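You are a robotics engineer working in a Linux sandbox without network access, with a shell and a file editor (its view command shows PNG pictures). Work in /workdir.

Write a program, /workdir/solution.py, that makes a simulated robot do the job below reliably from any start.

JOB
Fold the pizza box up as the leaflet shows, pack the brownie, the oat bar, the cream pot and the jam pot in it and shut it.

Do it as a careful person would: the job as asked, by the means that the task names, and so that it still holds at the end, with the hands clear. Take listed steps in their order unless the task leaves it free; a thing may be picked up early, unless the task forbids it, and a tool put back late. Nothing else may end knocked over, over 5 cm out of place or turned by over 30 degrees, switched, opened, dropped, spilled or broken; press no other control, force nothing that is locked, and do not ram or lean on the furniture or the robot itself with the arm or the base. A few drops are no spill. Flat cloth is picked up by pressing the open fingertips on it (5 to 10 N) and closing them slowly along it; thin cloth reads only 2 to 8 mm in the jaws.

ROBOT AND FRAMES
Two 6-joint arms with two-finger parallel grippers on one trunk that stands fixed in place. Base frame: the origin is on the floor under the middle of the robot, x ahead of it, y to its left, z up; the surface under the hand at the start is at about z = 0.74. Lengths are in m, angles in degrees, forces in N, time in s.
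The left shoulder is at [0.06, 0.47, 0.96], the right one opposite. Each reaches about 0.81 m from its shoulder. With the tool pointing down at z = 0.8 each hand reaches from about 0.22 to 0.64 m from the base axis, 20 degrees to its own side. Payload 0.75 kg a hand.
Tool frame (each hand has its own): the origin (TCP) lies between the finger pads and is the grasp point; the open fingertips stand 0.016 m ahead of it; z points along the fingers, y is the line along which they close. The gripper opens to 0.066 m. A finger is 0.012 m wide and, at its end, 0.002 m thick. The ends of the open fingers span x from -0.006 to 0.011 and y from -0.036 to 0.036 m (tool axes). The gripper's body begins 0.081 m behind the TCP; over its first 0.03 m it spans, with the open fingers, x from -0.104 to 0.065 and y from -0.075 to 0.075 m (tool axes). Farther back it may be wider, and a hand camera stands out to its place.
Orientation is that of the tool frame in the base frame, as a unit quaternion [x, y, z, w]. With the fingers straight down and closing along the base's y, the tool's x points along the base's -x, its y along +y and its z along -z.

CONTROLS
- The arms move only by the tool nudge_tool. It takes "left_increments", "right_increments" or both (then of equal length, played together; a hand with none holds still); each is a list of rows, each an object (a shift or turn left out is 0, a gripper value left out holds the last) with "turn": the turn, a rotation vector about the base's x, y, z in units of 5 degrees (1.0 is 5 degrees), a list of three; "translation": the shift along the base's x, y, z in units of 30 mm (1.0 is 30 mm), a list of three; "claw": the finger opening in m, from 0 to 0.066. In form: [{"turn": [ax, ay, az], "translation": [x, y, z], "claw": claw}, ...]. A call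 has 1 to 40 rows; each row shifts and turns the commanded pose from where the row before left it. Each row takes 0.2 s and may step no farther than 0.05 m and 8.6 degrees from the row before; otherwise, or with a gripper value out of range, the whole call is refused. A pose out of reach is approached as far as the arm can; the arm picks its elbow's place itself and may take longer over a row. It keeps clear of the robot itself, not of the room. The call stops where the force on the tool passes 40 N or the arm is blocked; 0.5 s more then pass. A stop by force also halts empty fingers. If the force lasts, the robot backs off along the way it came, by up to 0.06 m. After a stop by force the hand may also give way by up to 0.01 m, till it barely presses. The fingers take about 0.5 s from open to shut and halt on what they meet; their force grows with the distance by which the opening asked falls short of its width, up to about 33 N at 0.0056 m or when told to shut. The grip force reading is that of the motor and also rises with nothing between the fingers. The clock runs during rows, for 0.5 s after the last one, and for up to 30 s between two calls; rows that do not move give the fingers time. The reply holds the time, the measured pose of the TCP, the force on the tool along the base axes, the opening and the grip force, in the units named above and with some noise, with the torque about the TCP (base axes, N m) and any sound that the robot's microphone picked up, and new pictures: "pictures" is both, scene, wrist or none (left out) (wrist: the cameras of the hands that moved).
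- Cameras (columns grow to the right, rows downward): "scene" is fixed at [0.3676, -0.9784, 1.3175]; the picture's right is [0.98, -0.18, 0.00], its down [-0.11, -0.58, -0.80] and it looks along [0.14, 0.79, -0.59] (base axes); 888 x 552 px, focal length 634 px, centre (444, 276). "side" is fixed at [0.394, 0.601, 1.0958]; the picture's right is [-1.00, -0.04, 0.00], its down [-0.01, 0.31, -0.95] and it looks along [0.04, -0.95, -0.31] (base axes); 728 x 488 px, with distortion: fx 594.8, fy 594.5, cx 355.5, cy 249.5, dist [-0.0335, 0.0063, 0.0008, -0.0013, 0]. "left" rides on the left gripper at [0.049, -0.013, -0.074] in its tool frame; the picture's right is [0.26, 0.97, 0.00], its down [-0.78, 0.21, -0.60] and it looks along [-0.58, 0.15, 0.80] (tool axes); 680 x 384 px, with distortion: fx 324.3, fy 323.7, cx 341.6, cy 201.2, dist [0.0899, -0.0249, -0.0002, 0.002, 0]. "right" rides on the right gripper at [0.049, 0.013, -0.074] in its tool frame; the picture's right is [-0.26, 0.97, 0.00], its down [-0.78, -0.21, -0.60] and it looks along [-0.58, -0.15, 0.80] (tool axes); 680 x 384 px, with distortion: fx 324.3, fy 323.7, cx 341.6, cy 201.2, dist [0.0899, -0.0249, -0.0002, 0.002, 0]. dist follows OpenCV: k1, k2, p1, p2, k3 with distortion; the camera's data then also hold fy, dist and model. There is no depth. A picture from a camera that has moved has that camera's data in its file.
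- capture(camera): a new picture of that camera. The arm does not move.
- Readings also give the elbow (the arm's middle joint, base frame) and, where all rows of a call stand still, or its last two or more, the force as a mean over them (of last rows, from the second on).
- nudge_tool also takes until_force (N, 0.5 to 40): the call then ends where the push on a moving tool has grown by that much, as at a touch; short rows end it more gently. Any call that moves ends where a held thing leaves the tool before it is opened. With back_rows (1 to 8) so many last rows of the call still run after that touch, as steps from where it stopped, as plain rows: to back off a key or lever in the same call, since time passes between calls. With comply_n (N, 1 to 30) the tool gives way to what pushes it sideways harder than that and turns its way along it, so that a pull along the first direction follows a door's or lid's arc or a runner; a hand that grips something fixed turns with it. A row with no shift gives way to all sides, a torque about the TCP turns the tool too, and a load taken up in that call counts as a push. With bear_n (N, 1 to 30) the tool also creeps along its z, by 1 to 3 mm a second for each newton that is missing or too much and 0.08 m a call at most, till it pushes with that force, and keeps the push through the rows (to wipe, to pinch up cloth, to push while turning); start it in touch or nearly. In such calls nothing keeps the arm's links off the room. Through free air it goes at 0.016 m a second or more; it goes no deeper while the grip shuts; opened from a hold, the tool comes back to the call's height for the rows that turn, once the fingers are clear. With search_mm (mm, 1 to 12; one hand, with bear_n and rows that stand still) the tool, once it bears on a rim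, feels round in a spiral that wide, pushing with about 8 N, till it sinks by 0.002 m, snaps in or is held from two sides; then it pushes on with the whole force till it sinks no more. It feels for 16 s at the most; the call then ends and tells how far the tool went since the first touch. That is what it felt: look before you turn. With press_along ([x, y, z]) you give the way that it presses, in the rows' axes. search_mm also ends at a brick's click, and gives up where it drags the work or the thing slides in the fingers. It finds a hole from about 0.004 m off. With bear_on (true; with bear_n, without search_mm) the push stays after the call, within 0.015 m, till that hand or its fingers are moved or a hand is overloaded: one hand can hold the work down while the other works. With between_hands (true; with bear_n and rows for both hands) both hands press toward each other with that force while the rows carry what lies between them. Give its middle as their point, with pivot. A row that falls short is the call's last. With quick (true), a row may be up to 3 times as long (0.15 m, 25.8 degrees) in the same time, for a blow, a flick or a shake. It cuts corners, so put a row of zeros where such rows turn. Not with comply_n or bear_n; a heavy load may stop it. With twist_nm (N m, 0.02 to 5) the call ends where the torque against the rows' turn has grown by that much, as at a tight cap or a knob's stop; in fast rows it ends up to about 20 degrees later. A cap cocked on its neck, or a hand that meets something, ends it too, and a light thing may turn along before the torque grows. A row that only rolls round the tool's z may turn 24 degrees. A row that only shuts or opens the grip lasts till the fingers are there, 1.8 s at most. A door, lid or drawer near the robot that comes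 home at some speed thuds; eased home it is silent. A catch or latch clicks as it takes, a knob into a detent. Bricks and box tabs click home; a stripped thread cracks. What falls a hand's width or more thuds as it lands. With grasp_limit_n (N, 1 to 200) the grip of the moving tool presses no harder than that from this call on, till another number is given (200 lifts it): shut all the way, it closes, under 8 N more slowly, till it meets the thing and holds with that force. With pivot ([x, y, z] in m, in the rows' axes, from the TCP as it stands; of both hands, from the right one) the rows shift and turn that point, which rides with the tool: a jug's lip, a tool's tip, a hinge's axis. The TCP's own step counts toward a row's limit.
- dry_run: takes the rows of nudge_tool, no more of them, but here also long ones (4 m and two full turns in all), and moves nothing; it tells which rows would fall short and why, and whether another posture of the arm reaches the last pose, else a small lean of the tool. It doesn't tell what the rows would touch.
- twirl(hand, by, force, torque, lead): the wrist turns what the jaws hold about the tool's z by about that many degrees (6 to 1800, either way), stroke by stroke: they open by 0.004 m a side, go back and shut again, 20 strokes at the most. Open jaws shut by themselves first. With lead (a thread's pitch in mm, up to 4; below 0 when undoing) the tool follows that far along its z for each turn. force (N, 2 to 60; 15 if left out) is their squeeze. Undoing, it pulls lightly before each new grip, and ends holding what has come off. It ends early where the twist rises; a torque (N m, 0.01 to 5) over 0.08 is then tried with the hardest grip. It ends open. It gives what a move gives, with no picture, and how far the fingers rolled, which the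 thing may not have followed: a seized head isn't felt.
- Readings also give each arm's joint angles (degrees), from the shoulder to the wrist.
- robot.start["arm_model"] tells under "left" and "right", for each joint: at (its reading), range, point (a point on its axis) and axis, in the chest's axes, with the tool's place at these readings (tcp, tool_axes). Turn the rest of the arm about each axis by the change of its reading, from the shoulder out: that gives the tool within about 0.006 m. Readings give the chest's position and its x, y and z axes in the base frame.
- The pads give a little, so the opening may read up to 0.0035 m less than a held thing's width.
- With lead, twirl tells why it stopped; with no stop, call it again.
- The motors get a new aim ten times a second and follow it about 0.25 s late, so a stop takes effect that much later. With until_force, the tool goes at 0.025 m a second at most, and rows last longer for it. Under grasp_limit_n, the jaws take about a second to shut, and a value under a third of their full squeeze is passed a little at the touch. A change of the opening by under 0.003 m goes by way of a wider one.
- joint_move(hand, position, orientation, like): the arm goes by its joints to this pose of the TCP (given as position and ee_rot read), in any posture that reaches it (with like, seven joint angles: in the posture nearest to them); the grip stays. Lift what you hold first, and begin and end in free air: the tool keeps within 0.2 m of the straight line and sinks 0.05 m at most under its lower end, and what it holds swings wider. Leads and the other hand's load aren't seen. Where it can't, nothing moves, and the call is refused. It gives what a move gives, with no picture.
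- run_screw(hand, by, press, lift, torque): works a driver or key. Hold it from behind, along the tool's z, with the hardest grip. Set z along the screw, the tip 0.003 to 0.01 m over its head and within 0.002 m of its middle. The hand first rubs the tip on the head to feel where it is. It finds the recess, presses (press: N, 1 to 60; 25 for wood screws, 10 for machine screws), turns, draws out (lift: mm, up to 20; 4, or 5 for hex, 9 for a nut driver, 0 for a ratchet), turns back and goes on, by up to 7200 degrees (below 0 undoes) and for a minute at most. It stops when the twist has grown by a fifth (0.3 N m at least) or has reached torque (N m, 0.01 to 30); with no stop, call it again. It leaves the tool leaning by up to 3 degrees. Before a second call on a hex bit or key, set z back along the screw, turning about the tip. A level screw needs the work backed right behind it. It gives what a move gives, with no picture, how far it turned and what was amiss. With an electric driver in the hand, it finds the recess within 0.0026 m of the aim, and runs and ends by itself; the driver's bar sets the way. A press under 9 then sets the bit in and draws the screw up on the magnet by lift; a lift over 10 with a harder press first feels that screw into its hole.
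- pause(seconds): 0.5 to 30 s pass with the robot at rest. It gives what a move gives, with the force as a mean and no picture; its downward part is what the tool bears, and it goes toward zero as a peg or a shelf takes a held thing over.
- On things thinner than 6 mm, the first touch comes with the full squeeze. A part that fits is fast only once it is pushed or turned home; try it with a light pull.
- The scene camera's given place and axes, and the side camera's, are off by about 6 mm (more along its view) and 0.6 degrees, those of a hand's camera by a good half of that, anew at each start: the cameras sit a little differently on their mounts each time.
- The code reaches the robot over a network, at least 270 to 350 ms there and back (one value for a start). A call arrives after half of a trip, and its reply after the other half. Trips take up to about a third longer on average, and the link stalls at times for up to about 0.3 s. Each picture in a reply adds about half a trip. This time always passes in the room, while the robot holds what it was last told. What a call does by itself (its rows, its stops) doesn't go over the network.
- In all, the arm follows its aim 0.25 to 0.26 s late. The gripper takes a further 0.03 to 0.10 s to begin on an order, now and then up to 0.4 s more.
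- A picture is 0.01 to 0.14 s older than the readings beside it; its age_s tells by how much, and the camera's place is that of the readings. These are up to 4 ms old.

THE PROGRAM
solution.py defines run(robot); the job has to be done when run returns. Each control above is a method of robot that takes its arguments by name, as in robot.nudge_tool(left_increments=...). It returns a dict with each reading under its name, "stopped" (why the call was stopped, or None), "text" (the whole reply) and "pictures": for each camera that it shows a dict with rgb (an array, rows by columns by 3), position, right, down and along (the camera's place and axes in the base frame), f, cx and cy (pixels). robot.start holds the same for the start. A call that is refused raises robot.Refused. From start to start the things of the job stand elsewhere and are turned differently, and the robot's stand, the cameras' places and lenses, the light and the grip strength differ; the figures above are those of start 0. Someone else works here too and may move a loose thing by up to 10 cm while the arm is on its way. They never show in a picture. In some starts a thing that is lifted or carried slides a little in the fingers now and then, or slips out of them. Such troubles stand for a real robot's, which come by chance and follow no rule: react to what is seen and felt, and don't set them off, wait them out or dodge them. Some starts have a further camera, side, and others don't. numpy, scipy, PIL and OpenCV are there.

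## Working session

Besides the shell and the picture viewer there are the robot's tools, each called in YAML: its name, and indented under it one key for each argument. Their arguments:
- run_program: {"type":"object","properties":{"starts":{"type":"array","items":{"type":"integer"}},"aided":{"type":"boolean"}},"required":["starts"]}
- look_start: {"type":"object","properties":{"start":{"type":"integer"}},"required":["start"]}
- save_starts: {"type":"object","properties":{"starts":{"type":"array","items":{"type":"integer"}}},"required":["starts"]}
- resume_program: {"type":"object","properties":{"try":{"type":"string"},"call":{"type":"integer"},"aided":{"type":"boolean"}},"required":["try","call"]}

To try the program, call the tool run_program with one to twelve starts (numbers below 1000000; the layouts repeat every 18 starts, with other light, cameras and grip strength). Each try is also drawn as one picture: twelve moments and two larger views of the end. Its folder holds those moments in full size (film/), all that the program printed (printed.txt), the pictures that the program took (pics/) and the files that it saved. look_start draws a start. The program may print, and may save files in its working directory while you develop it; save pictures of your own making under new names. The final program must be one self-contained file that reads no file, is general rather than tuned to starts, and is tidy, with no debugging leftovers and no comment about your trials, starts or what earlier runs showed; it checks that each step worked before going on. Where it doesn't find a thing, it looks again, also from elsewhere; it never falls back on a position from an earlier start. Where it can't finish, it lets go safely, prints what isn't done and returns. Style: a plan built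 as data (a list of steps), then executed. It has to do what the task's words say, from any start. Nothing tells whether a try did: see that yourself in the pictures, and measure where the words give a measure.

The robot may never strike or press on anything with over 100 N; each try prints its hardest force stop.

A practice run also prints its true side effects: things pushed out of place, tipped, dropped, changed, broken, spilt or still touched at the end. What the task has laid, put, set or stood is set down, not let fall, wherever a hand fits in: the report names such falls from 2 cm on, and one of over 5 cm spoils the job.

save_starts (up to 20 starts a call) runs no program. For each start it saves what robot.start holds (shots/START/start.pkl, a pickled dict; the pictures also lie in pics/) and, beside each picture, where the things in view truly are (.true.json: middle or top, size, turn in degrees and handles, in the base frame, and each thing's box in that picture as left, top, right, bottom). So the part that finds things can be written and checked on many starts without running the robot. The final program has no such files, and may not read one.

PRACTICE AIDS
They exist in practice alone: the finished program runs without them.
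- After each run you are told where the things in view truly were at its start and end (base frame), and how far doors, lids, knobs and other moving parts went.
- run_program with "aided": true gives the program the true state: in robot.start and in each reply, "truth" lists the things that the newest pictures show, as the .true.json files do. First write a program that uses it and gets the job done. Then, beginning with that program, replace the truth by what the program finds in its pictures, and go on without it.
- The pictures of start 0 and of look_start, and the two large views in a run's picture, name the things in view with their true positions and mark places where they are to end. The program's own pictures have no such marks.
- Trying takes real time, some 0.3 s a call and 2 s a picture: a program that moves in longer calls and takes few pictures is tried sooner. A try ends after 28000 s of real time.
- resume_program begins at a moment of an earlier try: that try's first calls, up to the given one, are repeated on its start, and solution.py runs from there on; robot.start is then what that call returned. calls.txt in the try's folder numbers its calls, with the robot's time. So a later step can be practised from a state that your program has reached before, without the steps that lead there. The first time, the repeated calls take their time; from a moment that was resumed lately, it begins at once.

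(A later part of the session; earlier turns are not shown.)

run_program:
  starts: [108,109,110,111,112,113,114,115,116,117,118,119]
  aided: false

```text
start 108: the program ran to its end; ended at 1797 s after 849 calls; force stops 1, the hardest at 40 N; side effects: none; picture: runs/103_start108/film.png
truly, at the start (base frame, m): pizza box middle [0.463, -0.25, 0.741], turned 169.0 degrees; brownie middle [0.557, 0.091, 0.757], turned -98.0 degrees; pizza box inside top [0.462, -0.251, 0.743], turned 169.0 degrees; oat bar middle [0.535, 0.0, 0.755], turned -15.0 degrees; cream pot middle [0.449, 0.113, 0.755], turned -102.0 degrees; jam pot middle [0.431, 0.025, 0.755], turned -102.0 degrees; pizza box right side middle [0.356, -0.23, 0.741], turned to 0.0 degrees (shut 90.0, open 0.0); snack tray middle [0.494, 0.058, 0.742], turned -102.0 degrees; pizza box right front ear middle [0.378, -0.116, 0.741], turned to -0.0 degrees (shut 90.0, open 0.0); pizza box right back ear middle [0.336, -0.34, 0.741], turned to 0.0 degrees (shut 90.0, open 0.0); pizza box front wall middle [0.484, -0.138, 0.741], turned to -0.0 degrees (shut 90.0, open 0.0); pizza box wall top middle [0.488, -0.114, 0.741], turned to 0.0 degrees (shut 90.0, open 0.0); pizza box back wall middle [0.441, -0.361, 0.741], turned to -0.0 degrees (shut 90.0, open 0.0); pizza box inner wall middle [0.493, -0.09, 0.741], turned to 0.0 degrees (shut 90.0, open 0.0); pizza box left side middle [0.569, -0.27, 0.741], turned to 0.0 degrees (shut 90.0, open 0.0); pizza box left front ear middle [0.59, -0.156, 0.741], turned to -0.0 degrees (shut 90.0, open 0.0)
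truly, at the end (base frame, m): pizza box middle [0.407, -0.204, 0.741], turned -173.0 degrees; brownie middle [0.44, -0.242, 0.755], turned -84.0 degrees; pizza box inside top [0.408, -0.206, 0.743], turned -173.0 degrees; oat bar middle [0.434, -0.163, 0.753], turned -84.0 degrees; cream pot middle [0.369, -0.24, 0.753], turned 174.0 degrees; jam pot middle [0.372, -0.168, 0.753], turned -67.0 degrees; blue tea towel middle [0.45, 0.395, 0.767], its own corners [[0.509, 0.474, 0.75], [0.459, 0.427, 0.745], [0.368, 0.312, 0.746], [0.485, 0.405, 0.773]], 19% lying open; pizza box right back ear middle [0.356, -0.299, 0.763], turned to 89.3 degrees (shut 90.0, open 0.0); pizza box back wall middle [0.418, -0.296, 0.763], turned to 87.1 degrees (shut 90.0, open 0.0); pizza box left back ear middle [0.479, -0.285, 0.763], turned to 89.3 degrees (shut 90.0, open 0.0); pizza box lid middle [0.408, -0.211, 0.783], turned to 93.7 degrees (shut 90.0, open 0.0); pizza box right lid wing middle [0.328, -0.218, 0.767], turned to 95.8 degrees (shut 90.0, open 0.0); pizza box right side middle [0.321, -0.214, 0.763], turned to 89.4 degrees (shut 90.0, open 0.0); green napkin middle [0.584, 0.417, 0.76], its own corners [[0.601, 0.476, 0.745], [0.628, 0.394, 0.745], [0.564, 0.31, 0.751], [0.487, 0.45, 0.768]], 31% lying open; laundry tray middle [0.585, 0.42, 0.762], turned -90.0 degrees; pizza box left lid wing middle [0.489, -0.199, 0.766], turned to 90.0 degrees (shut 90.0, open 0.0)
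truly, parts that move: pizza box right side turns from 90 (shut) to 0 (open) degrees: 0 at the start, 0 to 144.9 on the way, 89.4 at the end; pizza box right front ear turns from 90 (shut) to 0 (open) degrees: -0 at the start, -24.8 to 141.5 on the way, 89.5 at the end; pizza box right back ear turns from 90 (shut) to 0 (open) degrees: 0 at the start, -24.8 to 146.5 on the way, 89.3 at the end; pizza box front wall turns from 90 (shut) to 0 (open) degrees: -0 at the start, -0.2 to 95.6 on the way, 89.3 at the end; pizza box wall top turns from 90 (shut) to 0 (open) degrees: 0 at the start, -0.1 to 113.1 on the way, 92.6 at the end; pizza box back wall turns from 90 (shut) to 0 (open) degrees: -0 at the start, -0.7 to 90.6 on the way, 87.1 at the end; pizza box inner wall turns from 90 (shut) to 0 (open) degrees: 0 at the start, -1 to 108.9 on the way, 86.5 at the end; pizza box left side turns from 90 (shut) to 0 (open) degrees: 0 at the start, 0 to 144.5 on the way, 89.4 at the end
The box is folded, packed and shut.
END

start 109: the program ran to its end; ended at 1722 s after 869 calls; force stops 1, the hardest at 40 N; side effects: none; picture: runs/103_start109/film.png
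truly, at the start (base frame, m): pizza box middle [0.468, -0.283, 0.741], turned 177.0 degrees; brownie middle [0.588, 0.092, 0.757], turned -138.0 degrees; pizza box inside top [0.468, -0.284, 0.743], turned 177.0 degrees; oat bar middle [0.512, 0.037, 0.755], turned -55.0 degrees; cream pot middle [0.52, 0.179, 0.755], turned -142.0 degrees; jam pot middle [0.449, 0.123, 0.755], turned -142.0 degrees; pizza box right front ear middle [0.366, -0.162, 0.741], turned to -0.0 degrees (shut 90.0, open 0.0); pizza box right side middle [0.36, -0.277, 0.741], turned to 0.0 degrees (shut 90.0, open 0.0); pizza box front wall middle [0.474, -0.17, 0.741], turned to -0.0 degrees (shut 90.0, open 0.0); pizza box wall top middle [0.475, -0.145, 0.741], turned to 0.0 degrees (shut 90.0, open 0.0); pizza box inner wall middle [0.477, -0.12, 0.741], turned to 0.0 degrees (shut 90.0, open 0.0); snack tray middle [0.518, 0.107, 0.742], turned -142.0 degrees; blue tea towel middle [0.4, 0.394, 0.767], its own corners [[0.459, 0.474, 0.75], [0.409, 0.427, 0.745], [0.318, 0.312, 0.746], [0.435, 0.405, 0.773]], 19% lying open; pizza box right back ear middle [0.354, -0.389, 0.741], turned to 0.0 degrees (shut 90.0, open 0.0); pizza box back wall middle [0.461, -0.396, 0.741], turned to -0.0 degrees (shut 90.0, open 0.0); pizza box left front ear middle [0.582, -0.173, 0.741], turned to -0.0 degrees (shut 90.0, open 0.0)
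truly, at the end (base frame, m): pizza box middle [0.4, -0.195, 0.741], turned -172.0 degrees; brownie middle [0.432, -0.236, 0.755], turned -83.0 degrees; pizza box inside top [0.4, -0.196, 0.743], turned -172.0 degrees; oat bar middle [0.427, -0.159, 0.753], turned -82.0 degrees; cream pot middle [0.361, -0.232, 0.753], turned 132.0 degrees; jam pot middle [0.363, -0.156, 0.753], turned -137.0 degrees; blue tea towel middle [0.4, 0.394, 0.767], its own corners [[0.459, 0.474, 0.75], [0.409, 0.427, 0.745], [0.318, 0.312, 0.746], [0.435, 0.405, 0.773]], 19% lying open; pizza box right back ear middle [0.351, -0.291, 0.763], turned to 89.3 degrees (shut 90.0, open 0.0); pizza box back wall middle [0.413, -0.286, 0.763], turned to 87.2 degrees (shut 90.0, open 0.0); green napkin middle [0.535, 0.416, 0.76], its own corners [[0.551, 0.476, 0.745], [0.578, 0.393, 0.745], [0.515, 0.309, 0.751], [0.437, 0.45, 0.768]], 31% lying open; laundry tray middle [0.535, 0.42, 0.762], turned -90.0 degrees; pizza box left back ear middle [0.474, -0.273, 0.763], turned to 89.3 degrees (shut 90.0, open 0.0); pizza box lid middle [0.401, -0.202, 0.783], turned to 94.1 degrees (shut 90.0, open 0.0); pizza box right lid wing middle [0.32, -0.211, 0.766], turned to 94.4 degrees (shut 90.0, open 0.0); pizza box right side middle [0.314, -0.207, 0.763], turned to 89.8 degrees (shut 90.0, open 0.0); pizza box left lid wing middle [0.481, -0.187, 0.766], turned to 90.2 degrees (shut 90.0, open 0.0)
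truly, parts that move: pizza box right front ear turns from 90 (shut) to 0 (open) degrees: -0 at the start, -27.4 to 137.6 on the way, 89.5 at the end; pizza box right side turns from 90 (shut) to 0 (open) degrees: 0 at the start, 0 to 145.9 on the way, 89.8 at the end; pizza box front wall turns from 90 (shut) to 0 (open) degrees: -0 at the start, -0.2 to 92 on the way, 89.3 at the end; pizza box wall top turns from 90 (shut) to 0 (open) degrees: 0 at the start, -0.1 to 114.8 on the way, 94.9 at the end; pizza box inner wall turns from 90 (shut) to 0 (open) degrees: 0 at the start, -1.2 to 108.7 on the way, 84.1 at the end; pizza box right back ear turns from 90 (shut) to 0 (open) degrees: 0 at the start, -27.3 to 146.7 on the way, 89.3 at the end; pizza box back wall turns from 90 (shut) to 0 (open) degrees: -0 at the start, -0.7 to 89.4 on the way, 87.2 at the end; pizza box left front ear turns from 90 (shut) to 0 (open) degrees: -0 at the start, -21.1 to 134.1 on the way, 89.5 at the end
The box is folded, packed and shut.
END

start 110: the program ran to its end; ended at 1795 s after 906 calls; force stops 2, the hardest at 40 N; side effects: none; picture: runs/103_start110/film.png
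truly, at the start (base frame, m): pizza box middle [0.492, -0.311, 0.741], turned 145.0 degrees; brownie middle [0.452, 0.082, 0.757], turned 147.0 degrees; pizza box inside top [0.491, -0.313, 0.743], turned 145.0 degrees; oat bar middle [0.38, 0.141, 0.755], turned -130.0 degrees; cream pot middle [0.519, 0.17, 0.755], turned 143.0 degrees; jam pot middle [0.447, 0.224, 0.755], turned 143.0 degrees; pizza box right side middle [0.403, -0.249, 0.741], turned to 0.0 degrees (shut 90.0, open 0.0); pizza box right front ear middle [0.47, -0.155, 0.741], turned to -0.0 degrees (shut 90.0, open 0.0); pizza box right back ear middle [0.339, -0.342, 0.741], turned to 0.0 degrees (shut 90.0, open 0.0); pizza box front wall middle [0.557, -0.219, 0.741], turned to -0.0 degrees (shut 90.0, open 0.0); pizza box back wall middle [0.427, -0.404, 0.741], turned to -0.0 degrees (shut 90.0, open 0.0); snack tray middle [0.45, 0.153, 0.742], turned 143.0 degrees; pizza box wall top middle [0.571, -0.198, 0.741], turned to -0.0 degrees (shut 90.0, open 0.0); pizza box inner wall middle [0.585, -0.178, 0.741], turned to 0.0 degrees (shut 90.0, open 0.0); pizza box right lid wing middle [0.282, -0.438, 0.741], turned to 0.0 degrees (shut 90.0, open 0.0); pizza box left side middle [0.58, -0.374, 0.741], turned to 0.0 degrees (shut 90.0, open 0.0)
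truly, at the end (base frame, m): pizza box middle [0.4, -0.205, 0.741], turned -173.0 degrees; brownie middle [0.432, -0.239, 0.755], turned -173.0 degrees; pizza box inside top [0.4, -0.207, 0.743], turned -173.0 degrees; oat bar middle [0.426, -0.164, 0.753], turned -81.0 degrees; cream pot middle [0.359, -0.24, 0.753], turned 59.0 degrees; jam pot middle [0.362, -0.159, 0.753], turned 148.0 degrees; blue tea towel middle [0.4, 0.444, 0.767], its own corners [[0.459, 0.524, 0.75], [0.409, 0.477, 0.745], [0.318, 0.362, 0.746], [0.435, 0.455, 0.773]], 19% lying open; pizza box right back ear middle [0.349, -0.3, 0.763], turned to 89.3 degrees (shut 90.0, open 0.0); green napkin middle [0.535, 0.466, 0.76], its own corners [[0.551, 0.526, 0.745], [0.578, 0.443, 0.745], [0.515, 0.359, 0.751], [0.437, 0.5, 0.768]], 31% lying open; pizza box back wall middle [0.412, -0.297, 0.763], turned to 87.2 degrees (shut 90.0, open 0.0); laundry tray middle [0.535, 0.47, 0.762], turned -90.0 degrees; pizza box left back ear middle [0.473, -0.285, 0.763], turned to 89.3 degrees (shut 90.0, open 0.0); pizza box lid middle [0.401, -0.212, 0.783], turned to 93.9 degrees (shut 90.0, open 0.0); pizza box right lid wing middle [0.321, -0.219, 0.766], turned to 96.4 degrees (shut 90.0, open 0.0); pizza box right side middle [0.314, -0.215, 0.763], turned to 89.3 degrees (shut 90.0, open 0.0); pizza box left lid wing middle [0.482, -0.199, 0.766], turned to 90.5 degrees (shut 90.0, open 0.0)
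truly, parts that move: pizza box right side turns from 90 (shut) to 0 (open) degrees: 0 at the start, 0 to 145.9 on the way, 89.3 at the end; pizza box right front ear turns from 90 (shut) to 0 (open) degrees: -0 at the start, -27.6 to 139.8 on the way, 89.5 at the end; pizza box right back ear turns from 90 (shut) to 0 (open) degrees: 0 at the start, -27.6 to 146.5 on the way, 89.3 at the end; pizza box front wall turns from 90 (shut) to 0 (open) degrees: -0 at the start, -0.3 to 94.9 on the way, 89.3 at the end; pizza box back wall turns from 90 (shut) to 0 (open) degrees: -0 at the start, -0.6 to 90.6 on the way, 87.2 at the end; pizza box wall top turns from 90 (shut) to 0 (open) degrees: -0 at the start, -0.1 to 104.5 on the way, 91.7 at the end; pizza box inner wall turns from 90 (shut) to 0 (open) degrees: 0 at the start, 0 to 109.1 on the way, 87.4 at the end; pizza box right lid wing turns from 90 (shut) to 0 (open) degrees: 0 at the start, 0 to 162.2 on the way, 96.4 at the end
The box is folded, packed and shut.
END

start 111: the program ran to its end; ended at 1801 s after 887 calls; force stops 0; side effects: none; picture: runs/103_start111/film.png
truly, at the start (base frame, m): pizza box middle [0.446, -0.155, 0.741], turned -164.0 degrees; brownie middle [0.643, 0.189, 0.757], turned -143.0 degrees; pizza box inside top [0.447, -0.156, 0.743], turned -164.0 degrees; oat bar middle [0.564, 0.14, 0.755], turned -60.0 degrees; cream pot middle [0.582, 0.281, 0.755], turned -147.0 degrees; jam pot middle [0.507, 0.231, 0.755], turned -147.0 degrees; pizza box right front ear middle [0.31, -0.074, 0.741], turned to -0.0 degrees (shut 90.0, open 0.0); pizza box front wall middle [0.415, -0.046, 0.741], turned to -0.0 degrees (shut 90.0, open 0.0);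 pizza box wall top middle [0.408, -0.022, 0.741], turned to 0.0 degrees (shut 90.0, open 0.0); pizza box inner wall middle [0.401, 0.001, 0.741], turned to 0.0 degrees (shut 90.0, open 0.0); pizza box right side middle [0.342, -0.185, 0.741], turned to 0.0 degrees (shut 90.0, open 0.0); pizza box left front ear middle [0.518, -0.014, 0.741], turned to -0.0 degrees (shut 90.0, open 0.0); pizza box left side middle [0.55, -0.125, 0.741], turned to 0.0 degrees (shut 90.0, open 0.0); pizza box right back ear middle [0.374, -0.293, 0.741], turned to 0.0 degrees (shut 90.0, open 0.0); pizza box back wall middle [0.478, -0.264, 0.741], turned to -0.0 degrees (shut 90.0, open 0.0); snack tray middle [0.575, 0.21, 0.742], turned -147.0 degrees
truly, at the end (base frame, m): pizza box middle [0.403, -0.199, 0.741], turned -173.0 degrees; brownie middle [0.433, -0.234, 0.755], turned -84.0 degrees; pizza box inside top [0.403, -0.201, 0.743], turned -173.0 degrees; oat bar middle [0.43, -0.164, 0.753], turned -84.0 degrees; cream pot middle [0.366, -0.236, 0.753], turned 129.0 degrees; jam pot middle [0.367, -0.164, 0.753], turned -140.0 degrees; blue tea towel middle [0.4, 0.494, 0.767], its own corners [[0.459, 0.574, 0.75], [0.409, 0.527, 0.745], [0.318, 0.412, 0.746], [0.435, 0.505, 0.773]], 19% lying open; pizza box right back ear middle [0.351, -0.294, 0.763], turned to 89.3 degrees (shut 90.0, open 0.0); green napkin middle [0.535, 0.516, 0.76], its own corners [[0.551, 0.576, 0.745], [0.578, 0.493, 0.745], [0.515, 0.409, 0.751], [0.437, 0.55, 0.768]], 31% lying open; laundry tray middle [0.535, 0.52, 0.762], turned -90.0 degrees; pizza box back wall middle [0.413, -0.291, 0.763], turned to 87.2 degrees (shut 90.0, open 0.0); pizza box left back ear middle [0.475, -0.28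, 0.763], turned to 89.3 degrees (shut 90.0, open 0.0); pizza box lid middle [0.404, -0.206, 0.781], turned to 95.0 degrees (shut 90.0, open 0.0); pizza box right lid wing middle [0.321, -0.213, 0.764], turned to 88.1 degrees (shut 90.0, open 0.0); pizza box right side middle [0.317, -0.209, 0.763], turned to 89.8 degrees (shut 90.0, open 0.0); pizza box left lid wing middle [0.485, -0.194, 0.764], turned to 90.3 degrees (shut 90.0, open 0.0)
truly, parts that move: pizza box right front ear turns from 90 (shut) to 0 (open) degrees: -0 at the start, -29 to 137.4 on the way, 89.5 at the end; pizza box front wall turns from 90 (shut) to 0 (open) degrees: -0 at the start, -0.2 to 94.1 on the way, 89.4 at the end; pizza box wall top turns from 90 (shut) to 0 (open) degrees: 0 at the start, -0.1 to 112.3 on the way, 94.9 at the end; pizza box inner wall turns from 90 (shut) to 0 (open) degrees: 0 at the start, -1.1 to 109.2 on the way, 84.1 at the end; pizza box right side turns from 90 (shut) to 0 (open) degrees: 0 at the start, 0 to 146.8 on the way, 89.8 at the end; pizza box left front ear turns from 90 (shut) to 0 (open) degrees: -0 at the start, -21.3 to 130 on the way, 89.5 at the end; pizza box left side turns from 90 (shut) to 0 (open) degrees: 0 at the start, 0 to 143.6 on the way, 89.8 at the end; pizza box right back ear turns from 90 (shut) to 0 (open) degrees: 0 at the start, -28.9 to 145.7 on the way, 89.3 at the end
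The box is folded, packed and shut.
END

start 112: the program ran to its end; ended at 1704 s after 853 calls; force stops 1, the hardest at 43 N; side effects: none; picture: runs/103_start112/film.png
truly, at the start (base frame, m): pizza box middle [0.397, -0.193, 0.741], turned -155.0 degrees; brownie middle [0.51, 0.228, 0.757], turned -92.0 degrees; pizza box inside top [0.397, -0.194, 0.743], turned -155.0 degrees; oat bar middle [0.496, 0.136, 0.755], turned -9.0 degrees; cream pot middle [0.4, 0.241, 0.755], turned -96.0 degrees; jam pot middle [0.39, 0.151, 0.755], turned -96.0 degrees; pizza box front wall middle [0.35, -0.09, 0.741], turned to -0.0 degrees (shut 90.0, open 0.0); pizza box wall top middle [0.339, -0.067, 0.741], turned to -0.0 degrees (shut 90.0, open 0.0); pizza box inner wall middle [0.329, -0.045, 0.741], turned to 0.0 degrees (shut 90.0, open 0.0); pizza box right front ear middle [0.251, -0.133, 0.741], turned to -0.0 degrees (shut 90.0, open 0.0); pizza box right side middle [0.298, -0.238, 0.741], turned to 0.0 degrees (shut 90.0, open 0.0); pizza box left front ear middle [0.447, -0.043, 0.741], turned to -0.0 degrees (shut 90.0, open 0.0); pizza box left side middle [0.495, -0.148, 0.741], turned to 0.0 degrees (shut 90.0, open 0.0); snack tray middle [0.45, 0.19, 0.742], turned -96.0 degrees; pizza box back wall middle [0.444, -0.296, 0.741], turned to -0.0 degrees (shut 90.0, open 0.0); blue tea towel middle [0.35, 0.445, 0.767], its own corners [[0.409, 0.524, 0.75], [0.359, 0.477, 0.745], [0.268, 0.362, 0.746], [0.385, 0.455, 0.773]], 19% lying open
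truly, at the end (base frame, m): pizza box middle [0.405, -0.197, 0.741], turned -173.0 degrees; brownie middle [0.438, -0.234, 0.755], turned -83.0 degrees; pizza box inside top [0.405, -0.199, 0.743], turned -173.0 degrees; oat bar middle [0.43, -0.157, 0.753], turned -83.0 degrees; cream pot middle [0.367, -0.233, 0.753], turned -179.0 degrees; jam pot middle [0.367, -0.158, 0.753], turned -89.0 degrees; blue tea towel middle [0.35, 0.445, 0.767], its own corners [[0.409, 0.524, 0.75], [0.359, 0.477, 0.745], [0.268, 0.362, 0.746], [0.385, 0.455, 0.773]], 19% lying open; laundry tray middle [0.485, 0.47, 0.762], turned -90.0 degrees; pizza box right back ear middle [0.354, -0.293, 0.763], turned to 89.3 degrees (shut 90.0, open 0.0); pizza box back wall middle [0.416, -0.289, 0.763], turned to 87.2 degrees (shut 90.0, open 0.0); pizza box left back ear middle [0.477, -0.277, 0.763], turned to 89.3 degrees (shut 90.0, open 0.0); pizza box lid middle [0.406, -0.204, 0.782], turned to 94.5 degrees (shut 90.0, open 0.0); pizza box right lid wing middle [0.326, -0.212, 0.765], turned to 96.8 degrees (shut 90.0, open 0.0); pizza box right side middle [0.319, -0.208, 0.763], turned to 89.7 degrees (shut 90.0, open 0.0); yellow bar cloth middle [0.619, 0.453, 0.762], its own corners [[0.656, 0.558, 0.767], [0.632, 0.429, 0.745], [0.612, 0.33, 0.786], [0.533, 0.493, 0.77]], 33% lying open; pizza box left lid wing middle [0.487, -0.192, 0.765], turned to 90.3 degrees (shut 90.0, open 0.0)
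truly, parts that move: pizza box front wall turns from 90 (shut) to 0 (open) degrees: -0 at the start, -0.2 to 92.4 on the way, 89.4 at the end; pizza box wall top turns from 90 (shut) to 0 (open) degrees: -0 at the start, -0 to 114.3 on the way, 94.7 at the end; pizza box inner wall turns from 90 (shut) to 0 (open) degrees: 0 at the start, -1.1 to 109.3 on the way, 84.4 at the end; pizza box right front ear turns from 90 (shut) to 0 (open) degrees: -0 at the start, -29.4 to 139.3 on the way, 89.5 at the end; pizza box right side turns from 90 (shut) to 0 (open) degrees: 0 at the start, 0 to 147 on the way, 89.7 at the end; pizza box left front ear turns from 90 (shut) to 0 (open) degrees: -0 at the start, -24.5 to 133.8 on the way, 89.5 at the end; pizza box left side turns from 90 (shut) to 0 (open) degrees: 0 at the start, 0 to 144.8 on the way, 89.7 at the end; pizza box back wall turns from 90 (shut) to 0 (open) degrees: -0 at the start, -0.3 to 90.6 on the way, 87.2 at the end
The box is folded, packed and shut.
END

start 113: the program ran to its end; ended at 1781 s after 864 calls; force stops 1, the hardest at 40 N; side effects: none; picture: runs/103_start113/film.png
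truly, at the start (base frame, m): pizza box middle [0.423, -0.178, 0.741], turned 151.0 degrees; brownie middle [0.442, 0.25, 0.757], turned 4.0 degrees; pizza box inside top [0.422, -0.179, 0.743], turned 151.0 degrees; oat bar middle [0.535, 0.247, 0.755], turned 87.0 degrees; cream pot middle [0.443, 0.14, 0.755], turned 0.0 degrees; jam pot middle [0.533, 0.14, 0.755], turned 0.0 degrees; pizza box right side middle [0.328, -0.125, 0.741], turned to 0.0 degrees (shut 90.0, open 0.0); pizza box right front ear middle [0.385, -0.024, 0.741], turned to 0.0 degrees (shut 90.0, open 0.0); pizza box right back ear middle [0.274, -0.223, 0.741], turned to 0.0 degrees (shut 90.0, open 0.0); pizza box front wall middle [0.478, -0.079, 0.741], turned to -0.0 degrees (shut 90.0, open 0.0); pizza box wall top middle [0.49, -0.057, 0.741], turned to -0.0 degrees (shut 90.0, open 0.0); pizza box inner wall middle [0.502, -0.036, 0.741], turned to 0.0 degrees (shut 90.0, open 0.0); pizza box back wall middle [0.367, -0.276, 0.741], turned to -0.0 degrees (shut 90.0, open 0.0); pizza box right lid wing middle [0.227, -0.325, 0.741], turned to 0.0 degrees (shut 90.0, open 0.0); pizza box left side middle [0.517, -0.23, 0.741], turned to 0.0 degrees (shut 90.0, open 0.0); snack tray middle [0.487, 0.195, 0.742], turned 0.0 degrees
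truly, at the end (base frame, m): pizza box middle [0.402, -0.204, 0.741], turned -173.0 degrees; brownie middle [0.433, -0.24, 0.755], turned 7.0 degrees; pizza box inside top [0.402, -0.206, 0.743], turned -173.0 degrees; oat bar middle [0.427, -0.167, 0.753], turned 97.0 degrees; cream pot middle [0.365, -0.24, 0.753], turned -83.0 degrees; jam pot middle [0.365, -0.167, 0.753], turned 7.0 degrees; blue tea towel middle [0.4, 0.545, 0.767], its own corners [[0.459, 0.624, 0.75], [0.409, 0.577, 0.745], [0.317, 0.462, 0.746], [0.435, 0.555, 0.773]], 19% lying open; pizza box right back ear middle [0.351, -0.299, 0.763], turned to 89.3 degrees (shut 90.0, open 0.0); green napkin middle [0.534, 0.567, 0.76], its own corners [[0.551, 0.626, 0.745], [0.578, 0.544, 0.745], [0.514, 0.46, 0.751], [0.437, 0.6, 0.768]], 31% lying open; pizza box back wall middle [0.413, -0.296, 0.763], turned to 87.1 degrees (shut 90.0, open 0.0); laundry tray middle [0.535, 0.57, 0.762], turned -90.0 degrees; pizza box left back ear middle [0.474, -0.284, 0.763], turned to 89.3 degrees (shut 90.0, open 0.0); pizza box lid middle [0.403, -0.211, 0.783], turned to 93.9 degrees (shut 90.0, open 0.0); pizza box right lid wing middle [0.322, -0.218, 0.766], turned to 93.1 degrees (shut 90.0, open 0.0); pizza box right side middle [0.316, -0.215, 0.763], turned to 89.7 degrees (shut 90.0, open 0.0); pizza box left lid wing middle [0.484, -0.199, 0.766], turned to 90.8 degrees (shut 90.0, open 0.0)
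truly, parts that move: pizza box right side turns from 90 (shut) to 0 (open) degrees: 0 at the start, 0 to 141.8 on the way, 89.7 at the end; pizza box right front ear turns from 90 (shut) to 0 (open) degrees: 0 at the start, -16.2 to 137.1 on the way, 89.5 at the end; pizza box right back ear turns from 90 (shut) to 0 (open) degrees: 0 at the start, -16.2 to 148.2 on the way, 89.3 at the end; pizza box front wall turns from 90 (shut) to 0 (open) degrees: -0 at the start, -0.2 to 92.4 on the way, 89.3 at the end; pizza box wall top turns from 90 (shut) to 0 (open) degrees: -0 at the start, -0.1 to 110.9 on the way, 94.3 at the end; pizza box inner wall turns from 90 (shut) to 0 (open) degrees: 0 at the start, -1.2 to 110.7 on the way, 84.8 at the end; pizza box back wall turns from 90 (shut) to 0 (open) degrees: -0 at the start, -0.7 to 90.6 on the way, 87.1 at the end; pizza box right lid wing turns from 90 (shut) to 0 (open) degrees: 0 at the start, 0 to 161.2 on the way, 93.1 at the end
The box is folded, packed and shut.
END

start 114: the program ran to its end; ended at 1773 s after 842 calls; force stops 1, the hardest at 46 N; side effects: none; picture: runs/103_start114/film.png
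truly, at the start (base frame, m): pizza box middle [0.422, -0.286, 0.741], turned 169.0 degrees; brownie middle [0.453, 0.117, 0.757], turned 1.0 degrees; pizza box inside top [0.421, -0.288, 0.743], turned 169.0 degrees; oat bar middle [0.546, 0.11, 0.755], turned 84.0 degrees; cream pot middle [0.448, 0.007, 0.755], turned -3.0 degrees; jam pot middle [0.537, 0.003, 0.755], turned -3.0 degrees; snack tray middle [0.495, 0.06, 0.742], turned -3.0 degrees; pizza box right front ear middle [0.339, -0.152, 0.741], turned to -0.0 degrees (shut 90.0, open 0.0); pizza box front wall middle [0.444, -0.175, 0.741], turned to -0.0 degrees (shut 90.0, open 0.0); pizza box right side middle [0.316, -0.265, 0.741], turned to 0.0 degrees (shut 90.0, open 0.0); pizza box wall top middle [0.449, -0.151, 0.741], turned to 0.0 degrees (shut 90.0, open 0.0); pizza box inner wall middle [0.454, -0.127, 0.741], turned to 0.0 degrees (shut 90.0, open 0.0); pizza box left front ear middle [0.55, -0.194, 0.741], turned to -0.0 degrees (shut 90.0, open 0.0); pizza box right back ear middle [0.294, -0.375, 0.741], turned to 0.0 degrees (shut 90.0, open 0.0); pizza box left side middle [0.528, -0.308, 0.741], turned to 0.0 degrees (shut 90.0, open 0.0); pizza box back wall middle [0.399, -0.397, 0.741], turned to -0.0 degrees (shut 90.0, open 0.0)
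truly, at the end (base frame, m): pizza box middle [0.394, -0.198, 0.741], turned -173.0 degrees; brownie middle [0.427, -0.235, 0.755], turned 96.0 degrees; pizza box inside top [0.394, -0.2, 0.743], turned -173.0 degrees; oat bar middle [0.422, -0.16, 0.753], turned 98.0 degrees; cream pot middle [0.359, -0.234, 0.753], turned -56.0 degrees; jam pot middle [0.358, -0.157, 0.753], turned 7.0 degrees; blue tea towel middle [0.4, 0.395, 0.767], its own corners [[0.459, 0.474, 0.75], [0.409, 0.427, 0.745], [0.318, 0.312, 0.746], [0.435, 0.405, 0.773]], 19% lying open; pizza box right back ear middle [0.343, -0.293, 0.763], turned to 89.3 degrees (shut 90.0, open 0.0); pizza box back wall middle [0.405, -0.29, 0.763], turned to 87.2 degrees (shut 90.0, open 0.0); laundry tray middle [0.535, 0.42, 0.762], turned -90.0 degrees; pizza box left back ear middle [0.466, -0.279, 0.763], turned to 89.3 degrees (shut 90.0, open 0.0); pizza box lid middle [0.395, -0.205, 0.783], turned to 93.9 degrees (shut 90.0, open 0.0); pizza box right lid wing middle [0.315, -0.212, 0.766], turned to 94.4 degrees (shut 90.0, open 0.0); pizza box right side middle [0.308, -0.208, 0.763], turned to 89.3 degrees (shut 90.0, open 0.0); pizza box left lid wing middle [0.476, -0.193, 0.766], turned to 90.1 degrees (shut 90.0, open 0.0); pizza box left side middle [0.48, -0.188, 0.763], turned to 89.3 degrees (shut 90.0, open 0.0)
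truly, parts that move: pizza box right front ear turns from 90 (shut) to 0 (open) degrees: -0 at the start, -27.9 to 141.8 on the way, 89.5 at the end; pizza box front wall turns from 90 (shut) to 0 (open) degrees: -0 at the start, -0.2 to 92.9 on the way, 89.3 at the end; pizza box right side turns from 90 (shut) to 0 (open) degrees: 0 at the start, 0 to 146.4 on the way, 89.3 at the end; pizza box wall top turns from 90 (shut) to 0 (open) degrees: 0 at the start, 0 to 110.3 on the way, 91.6 at the end; pizza box inner wall turns from 90 (shut) to 0 (open) degrees: 0 at the start, 0 to 108.7 on the way, 87.4 at the end; pizza box left front ear turns from 90 (shut) to 0 (open) degrees: -0 at the start, -20.4 to 130.2 on the way, 89.5 at the end; pizza box right back ear turns from 90 (shut) to 0 (open) degrees: 0 at the start, -27.9 to 142.7 on the way, 89.3 at the end; pizza box left side turns from 90 (shut) to 0 (open) degrees: 0 at the start, 0 to 143.3 on the way, 89.3 at the end
The box is folded, packed and shut.
END

start 115: the program ran to its end; ended at 1787 s after 876 calls; force stops 0; side effects: none; picture: runs/103_start115/film.png
truly, at the start (base frame, m): pizza box middle [0.506, -0.222, 0.741], turned 178.0 degrees; brownie middle [0.403, 0.198, 0.757], turned 91.0 degrees; pizza box inside top [0.506, -0.223, 0.743], turned 178.0 degrees; oat bar middle [0.411, 0.291, 0.755], turned 174.0 degrees; cream pot middle [0.513, 0.192, 0.755], turned 87.0 degrees; jam pot middle [0.517, 0.282, 0.755], turned 87.0 degrees; pizza box right front ear middle [0.403, -0.102, 0.741], turned to -0.0 degrees (shut 90.0, open 0.0); snack tray middle [0.46, 0.24, 0.742], turned 87.0 degrees; pizza box right side middle [0.398, -0.217, 0.741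], turned to 0.0 degrees (shut 90.0, open 0.0); pizza box inner wall middle [0.513, -0.059, 0.741], turned to 0.0 degrees (shut 90.0, open 0.0); pizza box wall top middle [0.512, -0.084, 0.741], turned to -0.0 degrees (shut 90.0, open 0.0); pizza box front wall middle [0.511, -0.108, 0.741], turned to -0.0 degrees (shut 90.0, open 0.0); blue tea towel middle [0.4, 0.544, 0.767], its own corners [[0.459, 0.624, 0.75], [0.409, 0.577, 0.745], [0.318, 0.462, 0.746], [0.435, 0.555, 0.773]], 19% lying open; pizza box right back ear middle [0.394, -0.33, 0.741], turned to 0.0 degrees (shut 90.0, open 0.0)
truly, at the end (base frame, m): pizza box middle [0.395, -0.203, 0.741], turned -174.0 degrees; brownie middle [0.427, -0.243, 0.755], turned 96.0 degrees; pizza box inside top [0.395, -0.205, 0.743], turned -174.0 degrees; oat bar middle [0.422, -0.163, 0.753], turned 96.0 degrees; cream pot middle [0.358, -0.237, 0.753], turned 5.0 degrees; jam pot middle [0.36, -0.164, 0.753], turned 93.0 degrees; blue tea towel middle [0.4, 0.544, 0.767], its own corners [[0.459, 0.624, 0.75], [0.409, 0.577, 0.745], [0.318, 0.462, 0.746], [0.435, 0.555, 0.773]], 19% lying open; pizza box right back ear middle [0.343, -0.298, 0.763], turned to 89.3 degrees (shut 90.0, open 0.0); pizza box back wall middle [0.405, -0.295, 0.763], turned to 87.2 degrees (shut 90.0, open 0.0); green napkin middle [0.535, 0.566, 0.76], its own corners [[0.551, 0.626, 0.745], [0.578, 0.543, 0.745], [0.515, 0.459, 0.751], [0.437, 0.6, 0.768]], 31% lying open; laundry tray middle [0.535, 0.57, 0.762], turned -90.0 degrees; pizza box left back ear middle [0.466, -0.284, 0.763], turned to 89.3 degrees (shut 90.0, open 0.0); pizza box lid middle [0.396, -0.21, 0.782], turned to 94.6 degrees (shut 90.0, open 0.0);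 pizza box right lid wing middle [0.316, -0.216, 0.765], turned to 96.3 degrees (shut 90.0, open 0.0); pizza box right side middle [0.309, -0.213, 0.763], turned to 89.5 degrees (shut 90.0, open 0.0); pizza box left lid wing middle [0.477, -0.199, 0.765], turned to 90.4 degrees (shut 90.0, open 0.0)
truly, parts that move: pizza box right front ear turns from 90 (shut) to 0 (open) degrees: -0 at the start, -26.6 to 136.6 on the way, 89.5 at the end; pizza box right side turns from 90 (shut) to 0 (open) degrees: 0 at the start, 0 to 145.6 on the way, 89.5 at the end; pizza box inner wall turns from 90 (shut) to 0 (open) degrees: 0 at the start, 0 to 110.2 on the way, 85.7 at the end; pizza box wall top turns from 90 (shut) to 0 (open) degrees: -0 at the start, -0 to 106.9 on the way, 93.3 at the end; pizza box front wall turns from 90 (shut) to 0 (open) degrees: -0 at the start, -0.2 to 93.2 on the way, 89.3 at the end; pizza box right back ear turns from 90 (shut) to 0 (open) degrees: 0 at the start, -26.5 to 148.3 on the way, 89.3 at the end; pizza box right lid wing turns from 90 (shut) to 0 (open) degrees: 0 at the start, 0 to 163.4 on the way, 96.3 at the end; pizza box lid turns from 90 (shut) to 0 (open) degrees: 0 at the start, -0.9 to 94.6 on the way, 94.6 at the end
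The box is folded, packed and shut.
END

start 116: the program ran to its end; ended at 2203 s after 1079 calls; force stops 5, the hardest at 40 N; side effects: none; picture: runs/103_start116/film.png
truly, at the start (base frame, m): pizza box middle [0.384, -0.217, 0.741], turned -175.0 degrees; brownie middle [0.508, 0.075, 0.757], turned -169.0 degrees; pizza box inside top [0.384, -0.219, 0.743], turned -175.0 degrees; oat bar middle [0.415, 0.067, 0.755], turned -86.0 degrees; cream pot middle [0.495, 0.184, 0.755], turned -173.0 degrees; jam pot middle [0.405, 0.173, 0.755], turned -173.0 degrees; snack tray middle [0.457, 0.124, 0.742], turned -173.0 degrees; pizza box inner wall middle [0.37, -0.055, 0.741], turned to 0.0 degrees (shut 90.0, open 0.0); pizza box right front ear middle [0.267, -0.111, 0.741], turned to -0.0 degrees (shut 90.0, open 0.0); pizza box front wall middle [0.374, -0.104, 0.741], turned to -0.0 degrees (shut 90.0, open 0.0); pizza box wall top middle [0.372, -0.08, 0.741], turned to 0.0 degrees (shut 90.0, open 0.0); pizza box right side middle [0.276, -0.226, 0.741], turned to 0.0 degrees (shut 90.0, open 0.0); pizza box left front ear middle [0.482, -0.093, 0.741], turned to -0.0 degrees (shut 90.0, open 0.0); pizza box left side middle [0.491, -0.208, 0.741], turned to 0.0 degrees (shut 90.0, open 0.0); pizza box right back ear middle [0.285, -0.338, 0.741], turned to 0.0 degrees (shut 90.0, open 0.0); pizza box back wall middle [0.393, -0.33, 0.741], turned to -0.0 degrees (shut 90.0, open 0.0)
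truly, at the end (base frame, m): pizza box middle [0.399, -0.196, 0.741], turned -173.0 degrees; brownie middle [0.431, -0.232, 0.755], turned -173.0 degrees; pizza box inside top [0.399, -0.197, 0.743], turned -173.0 degrees; oat bar middle [0.427, -0.168, 0.753], turned -83.0 degrees; cream pot middle [0.365, -0.232, 0.753], turned 71.0 degrees; jam pot middle [0.363, -0.159, 0.753], turned 161.0 degrees; green napkin middle [0.435, 0.466, 0.76], its own corners [[0.451, 0.526, 0.745], [0.478, 0.443, 0.745], [0.415, 0.359, 0.751], [0.337, 0.5, 0.768]], 31% lying open; blue tea towel middle [0.3, 0.444, 0.767], its own corners [[0.359, 0.524, 0.75], [0.309, 0.477, 0.745], [0.218, 0.362, 0.746], [0.335, 0.455, 0.773]], 19% lying open; laundry tray middle [0.435, 0.47, 0.762], turned -90.0 degrees; pizza box right back ear middle [0.347, -0.291, 0.763], turned to 89.3 degrees (shut 90.0, open 0.0); pizza box back wall middle [0.41, -0.288, 0.763], turned to 87.2 degrees (shut 90.0, open 0.0); yellow bar cloth middle [0.569, 0.452, 0.762], its own corners [[0.607, 0.558, 0.767], [0.582, 0.429, 0.745], [0.562, 0.33, 0.786], [0.483, 0.493, 0.77]], 33% lying open; pizza box left back ear middle [0.471, -0.276, 0.763], turned to 89.3 degrees (shut 90.0, open 0.0); pizza box lid middle [0.4, -0.203, 0.781], turned to 94.8 degrees (shut 90.0, open 0.0); pizza box right lid wing middle [0.319, -0.21, 0.765], turned to 92.1 degrees (shut 90.0, open 0.0); pizza box right side middle [0.313, -0.205, 0.763], turned to 89.8 degrees (shut 90.0, open 0.0)
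truly, parts that move: pizza box inner wall turns from 90 (shut) to 0 (open) degrees: 0 at the start, -1.1 to 108.2 on the way, 84.1 at the end; pizza box right front ear turns from 90 (shut) to 0 (open) degrees: -0 at the start, -23.8 to 144.3 on the way, 89.5 at the end; pizza box front wall turns from 90 (shut) to 0 (open) degrees: -0 at the start, -0.3 to 92.7 on the way, 89.4 at the end; pizza box wall top turns from 90 (shut) to 0 (open) degrees: 0 at the start, 0 to 111.2 on the way, 94.9 at the end; pizza box right side turns from 90 (shut) to 0 (open) degrees: 0 at the start, 0 to 144.5 on the way, 89.8 at the end; pizza box left front ear turns from 90 (shut) to 0 (open) degrees: -0 at the start, -27.9 to 132.3 on the way, 89.5 at the end; pizza box left side turns from 90 (shut) to 0 (open) degrees: 0 at the start, 0 to 146.4 on the way, 89.8 at the end; pizza box right back ear turns from 90 (shut) to 0 (open) degrees: 0 at the start, -23.8 to 143.4 on the way, 89.3 at the end
The box is folded, packed and shut.
END

start 117: the program ran to its end; ended at 1737 s after 854 calls; force stops 1, the hardest at 41 N; side effects: none; picture: runs/103_start117/film.png
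truly, at the start (base frame, m): pizza box middle [0.337, -0.196, 0.741], turned -149.0 degrees; brownie middle [0.372, 0.185, 0.757], turned -2.0 degrees; pizza box inside top [0.338, -0.197, 0.743], turned -149.0 degrees; oat bar middle [0.465, 0.173, 0.755], turned 81.0 degrees; cream pot middle [0.362, 0.076, 0.755], turned -6.0 degrees; jam pot middle [0.451, 0.067, 0.755], turned -6.0 degrees; snack tray middle [0.412, 0.126, 0.742], turned -6.0 degrees; pizza box front wall middle [0.278, -0.099, 0.741], turned to -0.0 degrees (shut 90.0, open 0.0); pizza box wall top middle [0.265, -0.078, 0.741], turned to 0.0 degrees (shut 90.0, open 0.0); pizza box left front ear middle [0.369, -0.041, 0.741], turned to -0.0 degrees (shut 90.0, open 0.0); pizza box left side middle [0.429, -0.14, 0.741], turned to 0.0 degrees (shut 90.0, open 0.0); pizza box inner wall middle [0.252, -0.057, 0.741], turned to 0.0 degrees (shut 90.0, open 0.0); pizza box right side middle [0.245, -0.252, 0.741], turned to 0.0 degrees (shut 90.0, open 0.0); pizza box right front ear middle [0.185, -0.154, 0.741], turned to -0.0 degrees (shut 90.0, open 0.0); pizza box back wall middle [0.396, -0.293, 0.741], turned to -0.0 degrees (shut 90.0, open 0.0); pizza box left back ear middle [0.488, -0.236, 0.741], turned to 0.0 degrees (shut 90.0, open 0.0)
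truly, at the end (base frame, m): pizza box middle [0.397, -0.197, 0.741], turned -173.0 degrees; brownie middle [0.428, -0.233, 0.755], turned -83.0 degrees; pizza box inside top [0.397, -0.199, 0.743], turned -173.0 degrees; oat bar middle [0.42, -0.158, 0.753], turned 97.0 degrees; cream pot middle [0.359, -0.232, 0.753], turned -87.0 degrees; jam pot middle [0.359, -0.16, 0.753], turned 3.0 degrees; green napkin middle [0.435, 0.466, 0.76], its own corners [[0.451, 0.526, 0.745], [0.478, 0.443, 0.745], [0.415, 0.359, 0.751], [0.337, 0.5, 0.768]], 31% lying open; blue tea towel middle [0.3, 0.444, 0.767], its own corners [[0.359, 0.524, 0.75], [0.309, 0.477, 0.745], [0.218, 0.362, 0.746], [0.335, 0.455, 0.773]], 19% lying open; laundry tray middle [0.435, 0.47, 0.762], turned -90.0 degrees; pizza box right back ear middle [0.346, -0.293, 0.763], turned to 89.3 degrees (shut 90.0, open 0.0); pizza box back wall middle [0.408, -0.289, 0.763], turned to 87.2 degrees (shut 90.0, open 0.0); yellow bar cloth middle [0.569, 0.452, 0.762], its own corners [[0.607, 0.558, 0.767], [0.582, 0.429, 0.745], [0.562, 0.33, 0.786], [0.483, 0.493, 0.77]], 33% lying open; pizza box left back ear middle [0.47, -0.277, 0.763], turned to 89.3 degrees (shut 90.0, open 0.0); pizza box lid middle [0.398, -0.204, 0.781], turned to 94.9 degrees (shut 90.0, open 0.0); pizza box right lid wing middle [0.318, -0.212, 0.765], turned to 96.4 degrees (shut 90.0, open 0.0); pizza box right side middle [0.311, -0.208, 0.763], turned to 89.8 degrees (shut 90.0, open 0.0)
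truly, parts that move: pizza box front wall turns from 90 (shut) to 0 (open) degrees: -0 at the start, -0.2 to 92.8 on the way, 89.4 at the end; pizza box wall top turns from 90 (shut) to 0 (open) degrees: 0 at the start, 0 to 114.5 on the way, 94.9 at the end; pizza box left front ear turns from 90 (shut) to 0 (open) degrees: -0 at the start, -27.9 to 134.9 on the way, 89.5 at the end; pizza box left side turns from 90 (shut) to 0 (open) degrees: 0 at the start, 0 to 146.4 on the way, 89.8 at the end; pizza box inner wall turns from 90 (shut) to 0 (open) degrees: 0 at the start, -1.1 to 108.6 on the way, 84.1 at the end; pizza box right side turns from 90 (shut) to 0 (open) degrees: 0 at the start, 0 to 146.5 on the way, 89.8 at the end; pizza box right front ear turns from 90 (shut) to 0 (open) degrees: -0 at the start, -27.9 to 138.7 on the way, 89.5 at the end; pizza box back wall turns from 90 (shut) to 0 (open) degrees: -0 at the start, -1 to 90 on the way, 87.2 at the end
The box is folded, packed and shut.
END

start 118: the program ran to its end; ended at 1841 s after 910 calls; force stops 1, the hardest at 42 N; side effects: none; picture: runs/103_start118/film.png
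truly, at the start (base frame, m): pizza box middle [0.468, -0.289, 0.741], turned -161.0 degrees; brownie middle [0.47, 0.213, 0.757], turned -19.0 degrees; pizza box inside top [0.469, -0.29, 0.743], turned -161.0 degrees; oat bar middle [0.554, 0.174, 0.755], turned 64.0 degrees; cream pot middle [0.427, 0.112, 0.755], turned -23.0 degrees; jam pot middle [0.51, 0.077, 0.755], turned -23.0 degrees; pizza box right front ear middle [0.328, -0.215, 0.741], turned to -0.0 degrees (shut 90.0, open 0.0); pizza box front wall middle [0.431, -0.182, 0.741], turned to -0.0 degrees (shut 90.0, open 0.0); pizza box wall top middle [0.423, -0.158, 0.741], turned to 0.0 degrees (shut 90.0, open 0.0); pizza box inner wall middle [0.415, -0.135, 0.741], turned to 0.0 degrees (shut 90.0, open 0.0); pizza box right side middle [0.366, -0.324, 0.741], turned to 0.0 degrees (shut 90.0, open 0.0); pizza box left front ear middle [0.532, -0.144, 0.741], turned to -0.0 degrees (shut 90.0, open 0.0); pizza box left side middle [0.57, -0.253, 0.741], turned to 0.0 degrees (shut 90.0, open 0.0); pizza box right back ear middle [0.403, -0.43, 0.741], turned to 0.0 degrees (shut 90.0, open 0.0); snack tray middle [0.49, 0.145, 0.742], turned -23.0 degrees; pizza box back wall middle [0.505, -0.396, 0.741], turned to -0.0 degrees (shut 90.0, open 0.0)
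truly, at the end (base frame, m): pizza box middle [0.398, -0.204, 0.741], turned -173.0 degrees; brownie middle [0.431, -0.237, 0.755], turned 7.0 degrees; pizza box inside top [0.399, -0.206, 0.743], turned -173.0 degrees; oat bar middle [0.425, -0.166, 0.753], turned 97.0 degrees; cream pot middle [0.364, -0.239, 0.753], turned -77.0 degrees; jam pot middle [0.362, -0.166, 0.753], turned -4.0 degrees; blue tea towel middle [0.45, 0.395, 0.767], its own corners [[0.509, 0.474, 0.75], [0.459, 0.427, 0.745], [0.368, 0.312, 0.746], [0.485, 0.405, 0.773]], 19% lying open; pizza box right back ear middle [0.347, -0.3, 0.763], turned to 89.3 degrees (shut 90.0, open 0.0); pizza box back wall middle [0.409, -0.296, 0.763], turned to 87.2 degrees (shut 90.0, open 0.0); pizza box left back ear middle [0.471, -0.285, 0.763], turned to 89.3 degrees (shut 90.0, open 0.0); pizza box lid middle [0.399, -0.211, 0.783], turned to 94.0 degrees (shut 90.0, open 0.0); pizza box right lid wing middle [0.319, -0.218, 0.766], turned to 95.4 degrees (shut 90.0, open 0.0); green napkin middle [0.584, 0.417, 0.76], its own corners [[0.601, 0.476, 0.745], [0.628, 0.394, 0.745], [0.564, 0.31, 0.751], [0.487, 0.45, 0.768]], 31% lying open; pizza box right side middle [0.312, -0.215, 0.763], turned to 89.4 degrees (shut 90.0, open 0.0); laundry tray middle [0.585, 0.42, 0.762], turned -90.0 degrees; pizza box left lid wing middle [0.48, -0.199, 0.766], turned to 90.3 degrees (shut 90.0, open 0.0)
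truly, parts that move: pizza box right front ear turns from 90 (shut) to 0 (open) degrees: -0 at the start, -29.6 to 137.1 on the way, 89.5 at the end; pizza box front wall turns from 90 (shut) to 0 (open) degrees: -0 at the start, -0.2 to 94.1 on the way, 89.3 at the end; pizza box wall top turns from 90 (shut) to 0 (open) degrees: 0 at the start, 0 to 112.1 on the way, 90.7 at the end; pizza box inner wall turns from 90 (shut) to 0 (open) degrees: 0 at the start, -0.9 to 110.6 on the way, 88.3 at the end; pizza box right side turns from 90 (shut) to 0 (open) degrees: 0 at the start, 0 to 147 on the way, 89.4 at the end; pizza box left front ear turns from 90 (shut) to 0 (open) degrees: -0 at the start, -26.5 to 131.5 on the way, 89.5 at the end; pizza box left side turns from 90 (shut) to 0 (open) degrees: 0 at the start, 0 to 145.6 on the way, 89.4 at the end; pizza box right back ear turns from 90 (shut) to 0 (open) degrees: 0 at the start, -29.5 to 146.4 on the way, 89.3 at the end
The box is folded, packed and shut.
END

start 119: the program ran to its end; ended at 1767 s after 856 calls; force stops 0; side effects: none; picture: runs/103_start119/film.png
truly, at the start (base frame, m): pizza box middle [0.438, -0.229, 0.741], turned 147.0 degrees; brownie middle [0.475, 0.068, 0.757], turned 174.0 degrees; pizza box inside top [0.437, -0.231, 0.743], turned 147.0 degrees; oat bar middle [0.384, 0.088, 0.755], turned -103.0 degrees; cream pot middle [0.495, 0.176, 0.755], turned 170.0 degrees; jam pot middle [0.406, 0.192, 0.755], turned 170.0 degrees; pizza box right side middle [0.347, -0.171, 0.741], turned to 0.0 degrees (shut 90.0, open 0.0); pizza box right front ear middle [0.41, -0.074, 0.741], turned to 0.0 degrees (shut 90.0, open 0.0); pizza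 box right back ear middle [0.286, -0.266, 0.741], turned to 0.0 degrees (shut 90.0, open 0.0); snack tray middle [0.44, 0.13, 0.742], turned 170.0 degrees; pizza box front wall middle [0.499, -0.134, 0.741], turned to -0.0 degrees (shut 90.0, open 0.0); pizza box wall top middle [0.513, -0.113, 0.741], turned to -0.0 degrees (shut 90.0, open 0.0); pizza box back wall middle [0.377, -0.325, 0.741], turned to -0.0 degrees (shut 90.0, open 0.0); pizza box inner wall middle [0.526, -0.092, 0.741], turned to 0.0 degrees (shut 90.0, open 0.0); pizza box right lid wing middle [0.234, -0.364, 0.741], turned to 0.0 degrees (shut 90.0, open 0.0); pizza box left side middle [0.529, -0.288, 0.741], turned to 0.0 degrees (shut 90.0, open 0.0)
truly, at the end (base frame, m): pizza box middle [0.403, -0.203, 0.741], turned -173.0 degrees; brownie middle [0.436, -0.243, 0.755], turned -174.0 degrees; pizza box inside top [0.403, -0.205, 0.743], turned -173.0 degrees; oat bar middle [0.431, -0.168, 0.753], turned -84.0 degrees; cream pot middle [0.368, -0.239, 0.753], turned 85.0 degrees; jam pot middle [0.368, -0.163, 0.753], turned 175.0 degrees; pizza box right back ear middle [0.351, -0.298, 0.763], turned to 89.3 degrees (shut 90.0, open 0.0); green napkin middle [0.535, 0.466, 0.76], its own corners [[0.551, 0.526, 0.745], [0.578, 0.443, 0.745], [0.515, 0.359, 0.751], [0.437, 0.5, 0.768]], 31% lying open; pizza box back wall middle [0.413, -0.295, 0.763], turned to 87.2 degrees (shut 90.0, open 0.0); laundry tray middle [0.535, 0.47, 0.762], turned -90.0 degrees; pizza box left back ear middle [0.475, -0.284, 0.763], turned to 89.3 degrees (shut 90.0, open 0.0); pizza box lid middle [0.404, -0.21, 0.781], turned to 94.8 degrees (shut 90.0, open 0.0); pizza box right lid wing middle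 [0.324, -0.217, 0.765], turned to 97.4 degrees (shut 90.0, open 0.0); pizza box right side middle [0.317, -0.213, 0.763], turned to 89.8 degrees (shut 90.0, open 0.0); pizza box left lid wing middle [0.485, -0.198, 0.765], turned to 90.6 degrees (shut 90.0, open 0.0); pizza box left side middle [0.489, -0.193, 0.763], turned to 89.8 degrees (shut 90.0, open 0.0)
truly, parts that move: pizza box right side turns from 90 (shut) to 0 (open) degrees: 0 at the start, 0 to 144.8 on the way, 89.8 at the end; pizza box right front ear turns from 90 (shut) to 0 (open) degrees: 0 at the start, -24.4 to 140 on the way, 89.5 at the end; pizza box right back ear turns from 90 (shut) to 0 (open) degrees: 0 at the start, -24.4 to 146.1 on the way, 89.3 at the end; pizza box front wall turns from 90 (shut) to 0 (open) degrees: -0 at the start, -0.2 to 94.2 on the way, 89.4 at the end; pizza box wall top turns from 90 (shut) to 0 (open) degrees: -0 at the start, -0 to 112.4 on the way, 94.9 at the end; pizza box back wall turns from 90 (shut) to 0 (open) degrees: -0 at the start, -1.1 to 87.8 on the way, 87.2 at the end; pizza box inner wall turns from 90 (shut) to 0 (open) degrees: 0 at the start, -1.1 to 108.8 on the way, 84.1 at the end; pizza box right lid wing turns from 90 (shut) to 0 (open) degrees: 0 at the start, 0 to 163.8 on the way, 97.4 at the end
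The box is folded, packed and shut.
END
```

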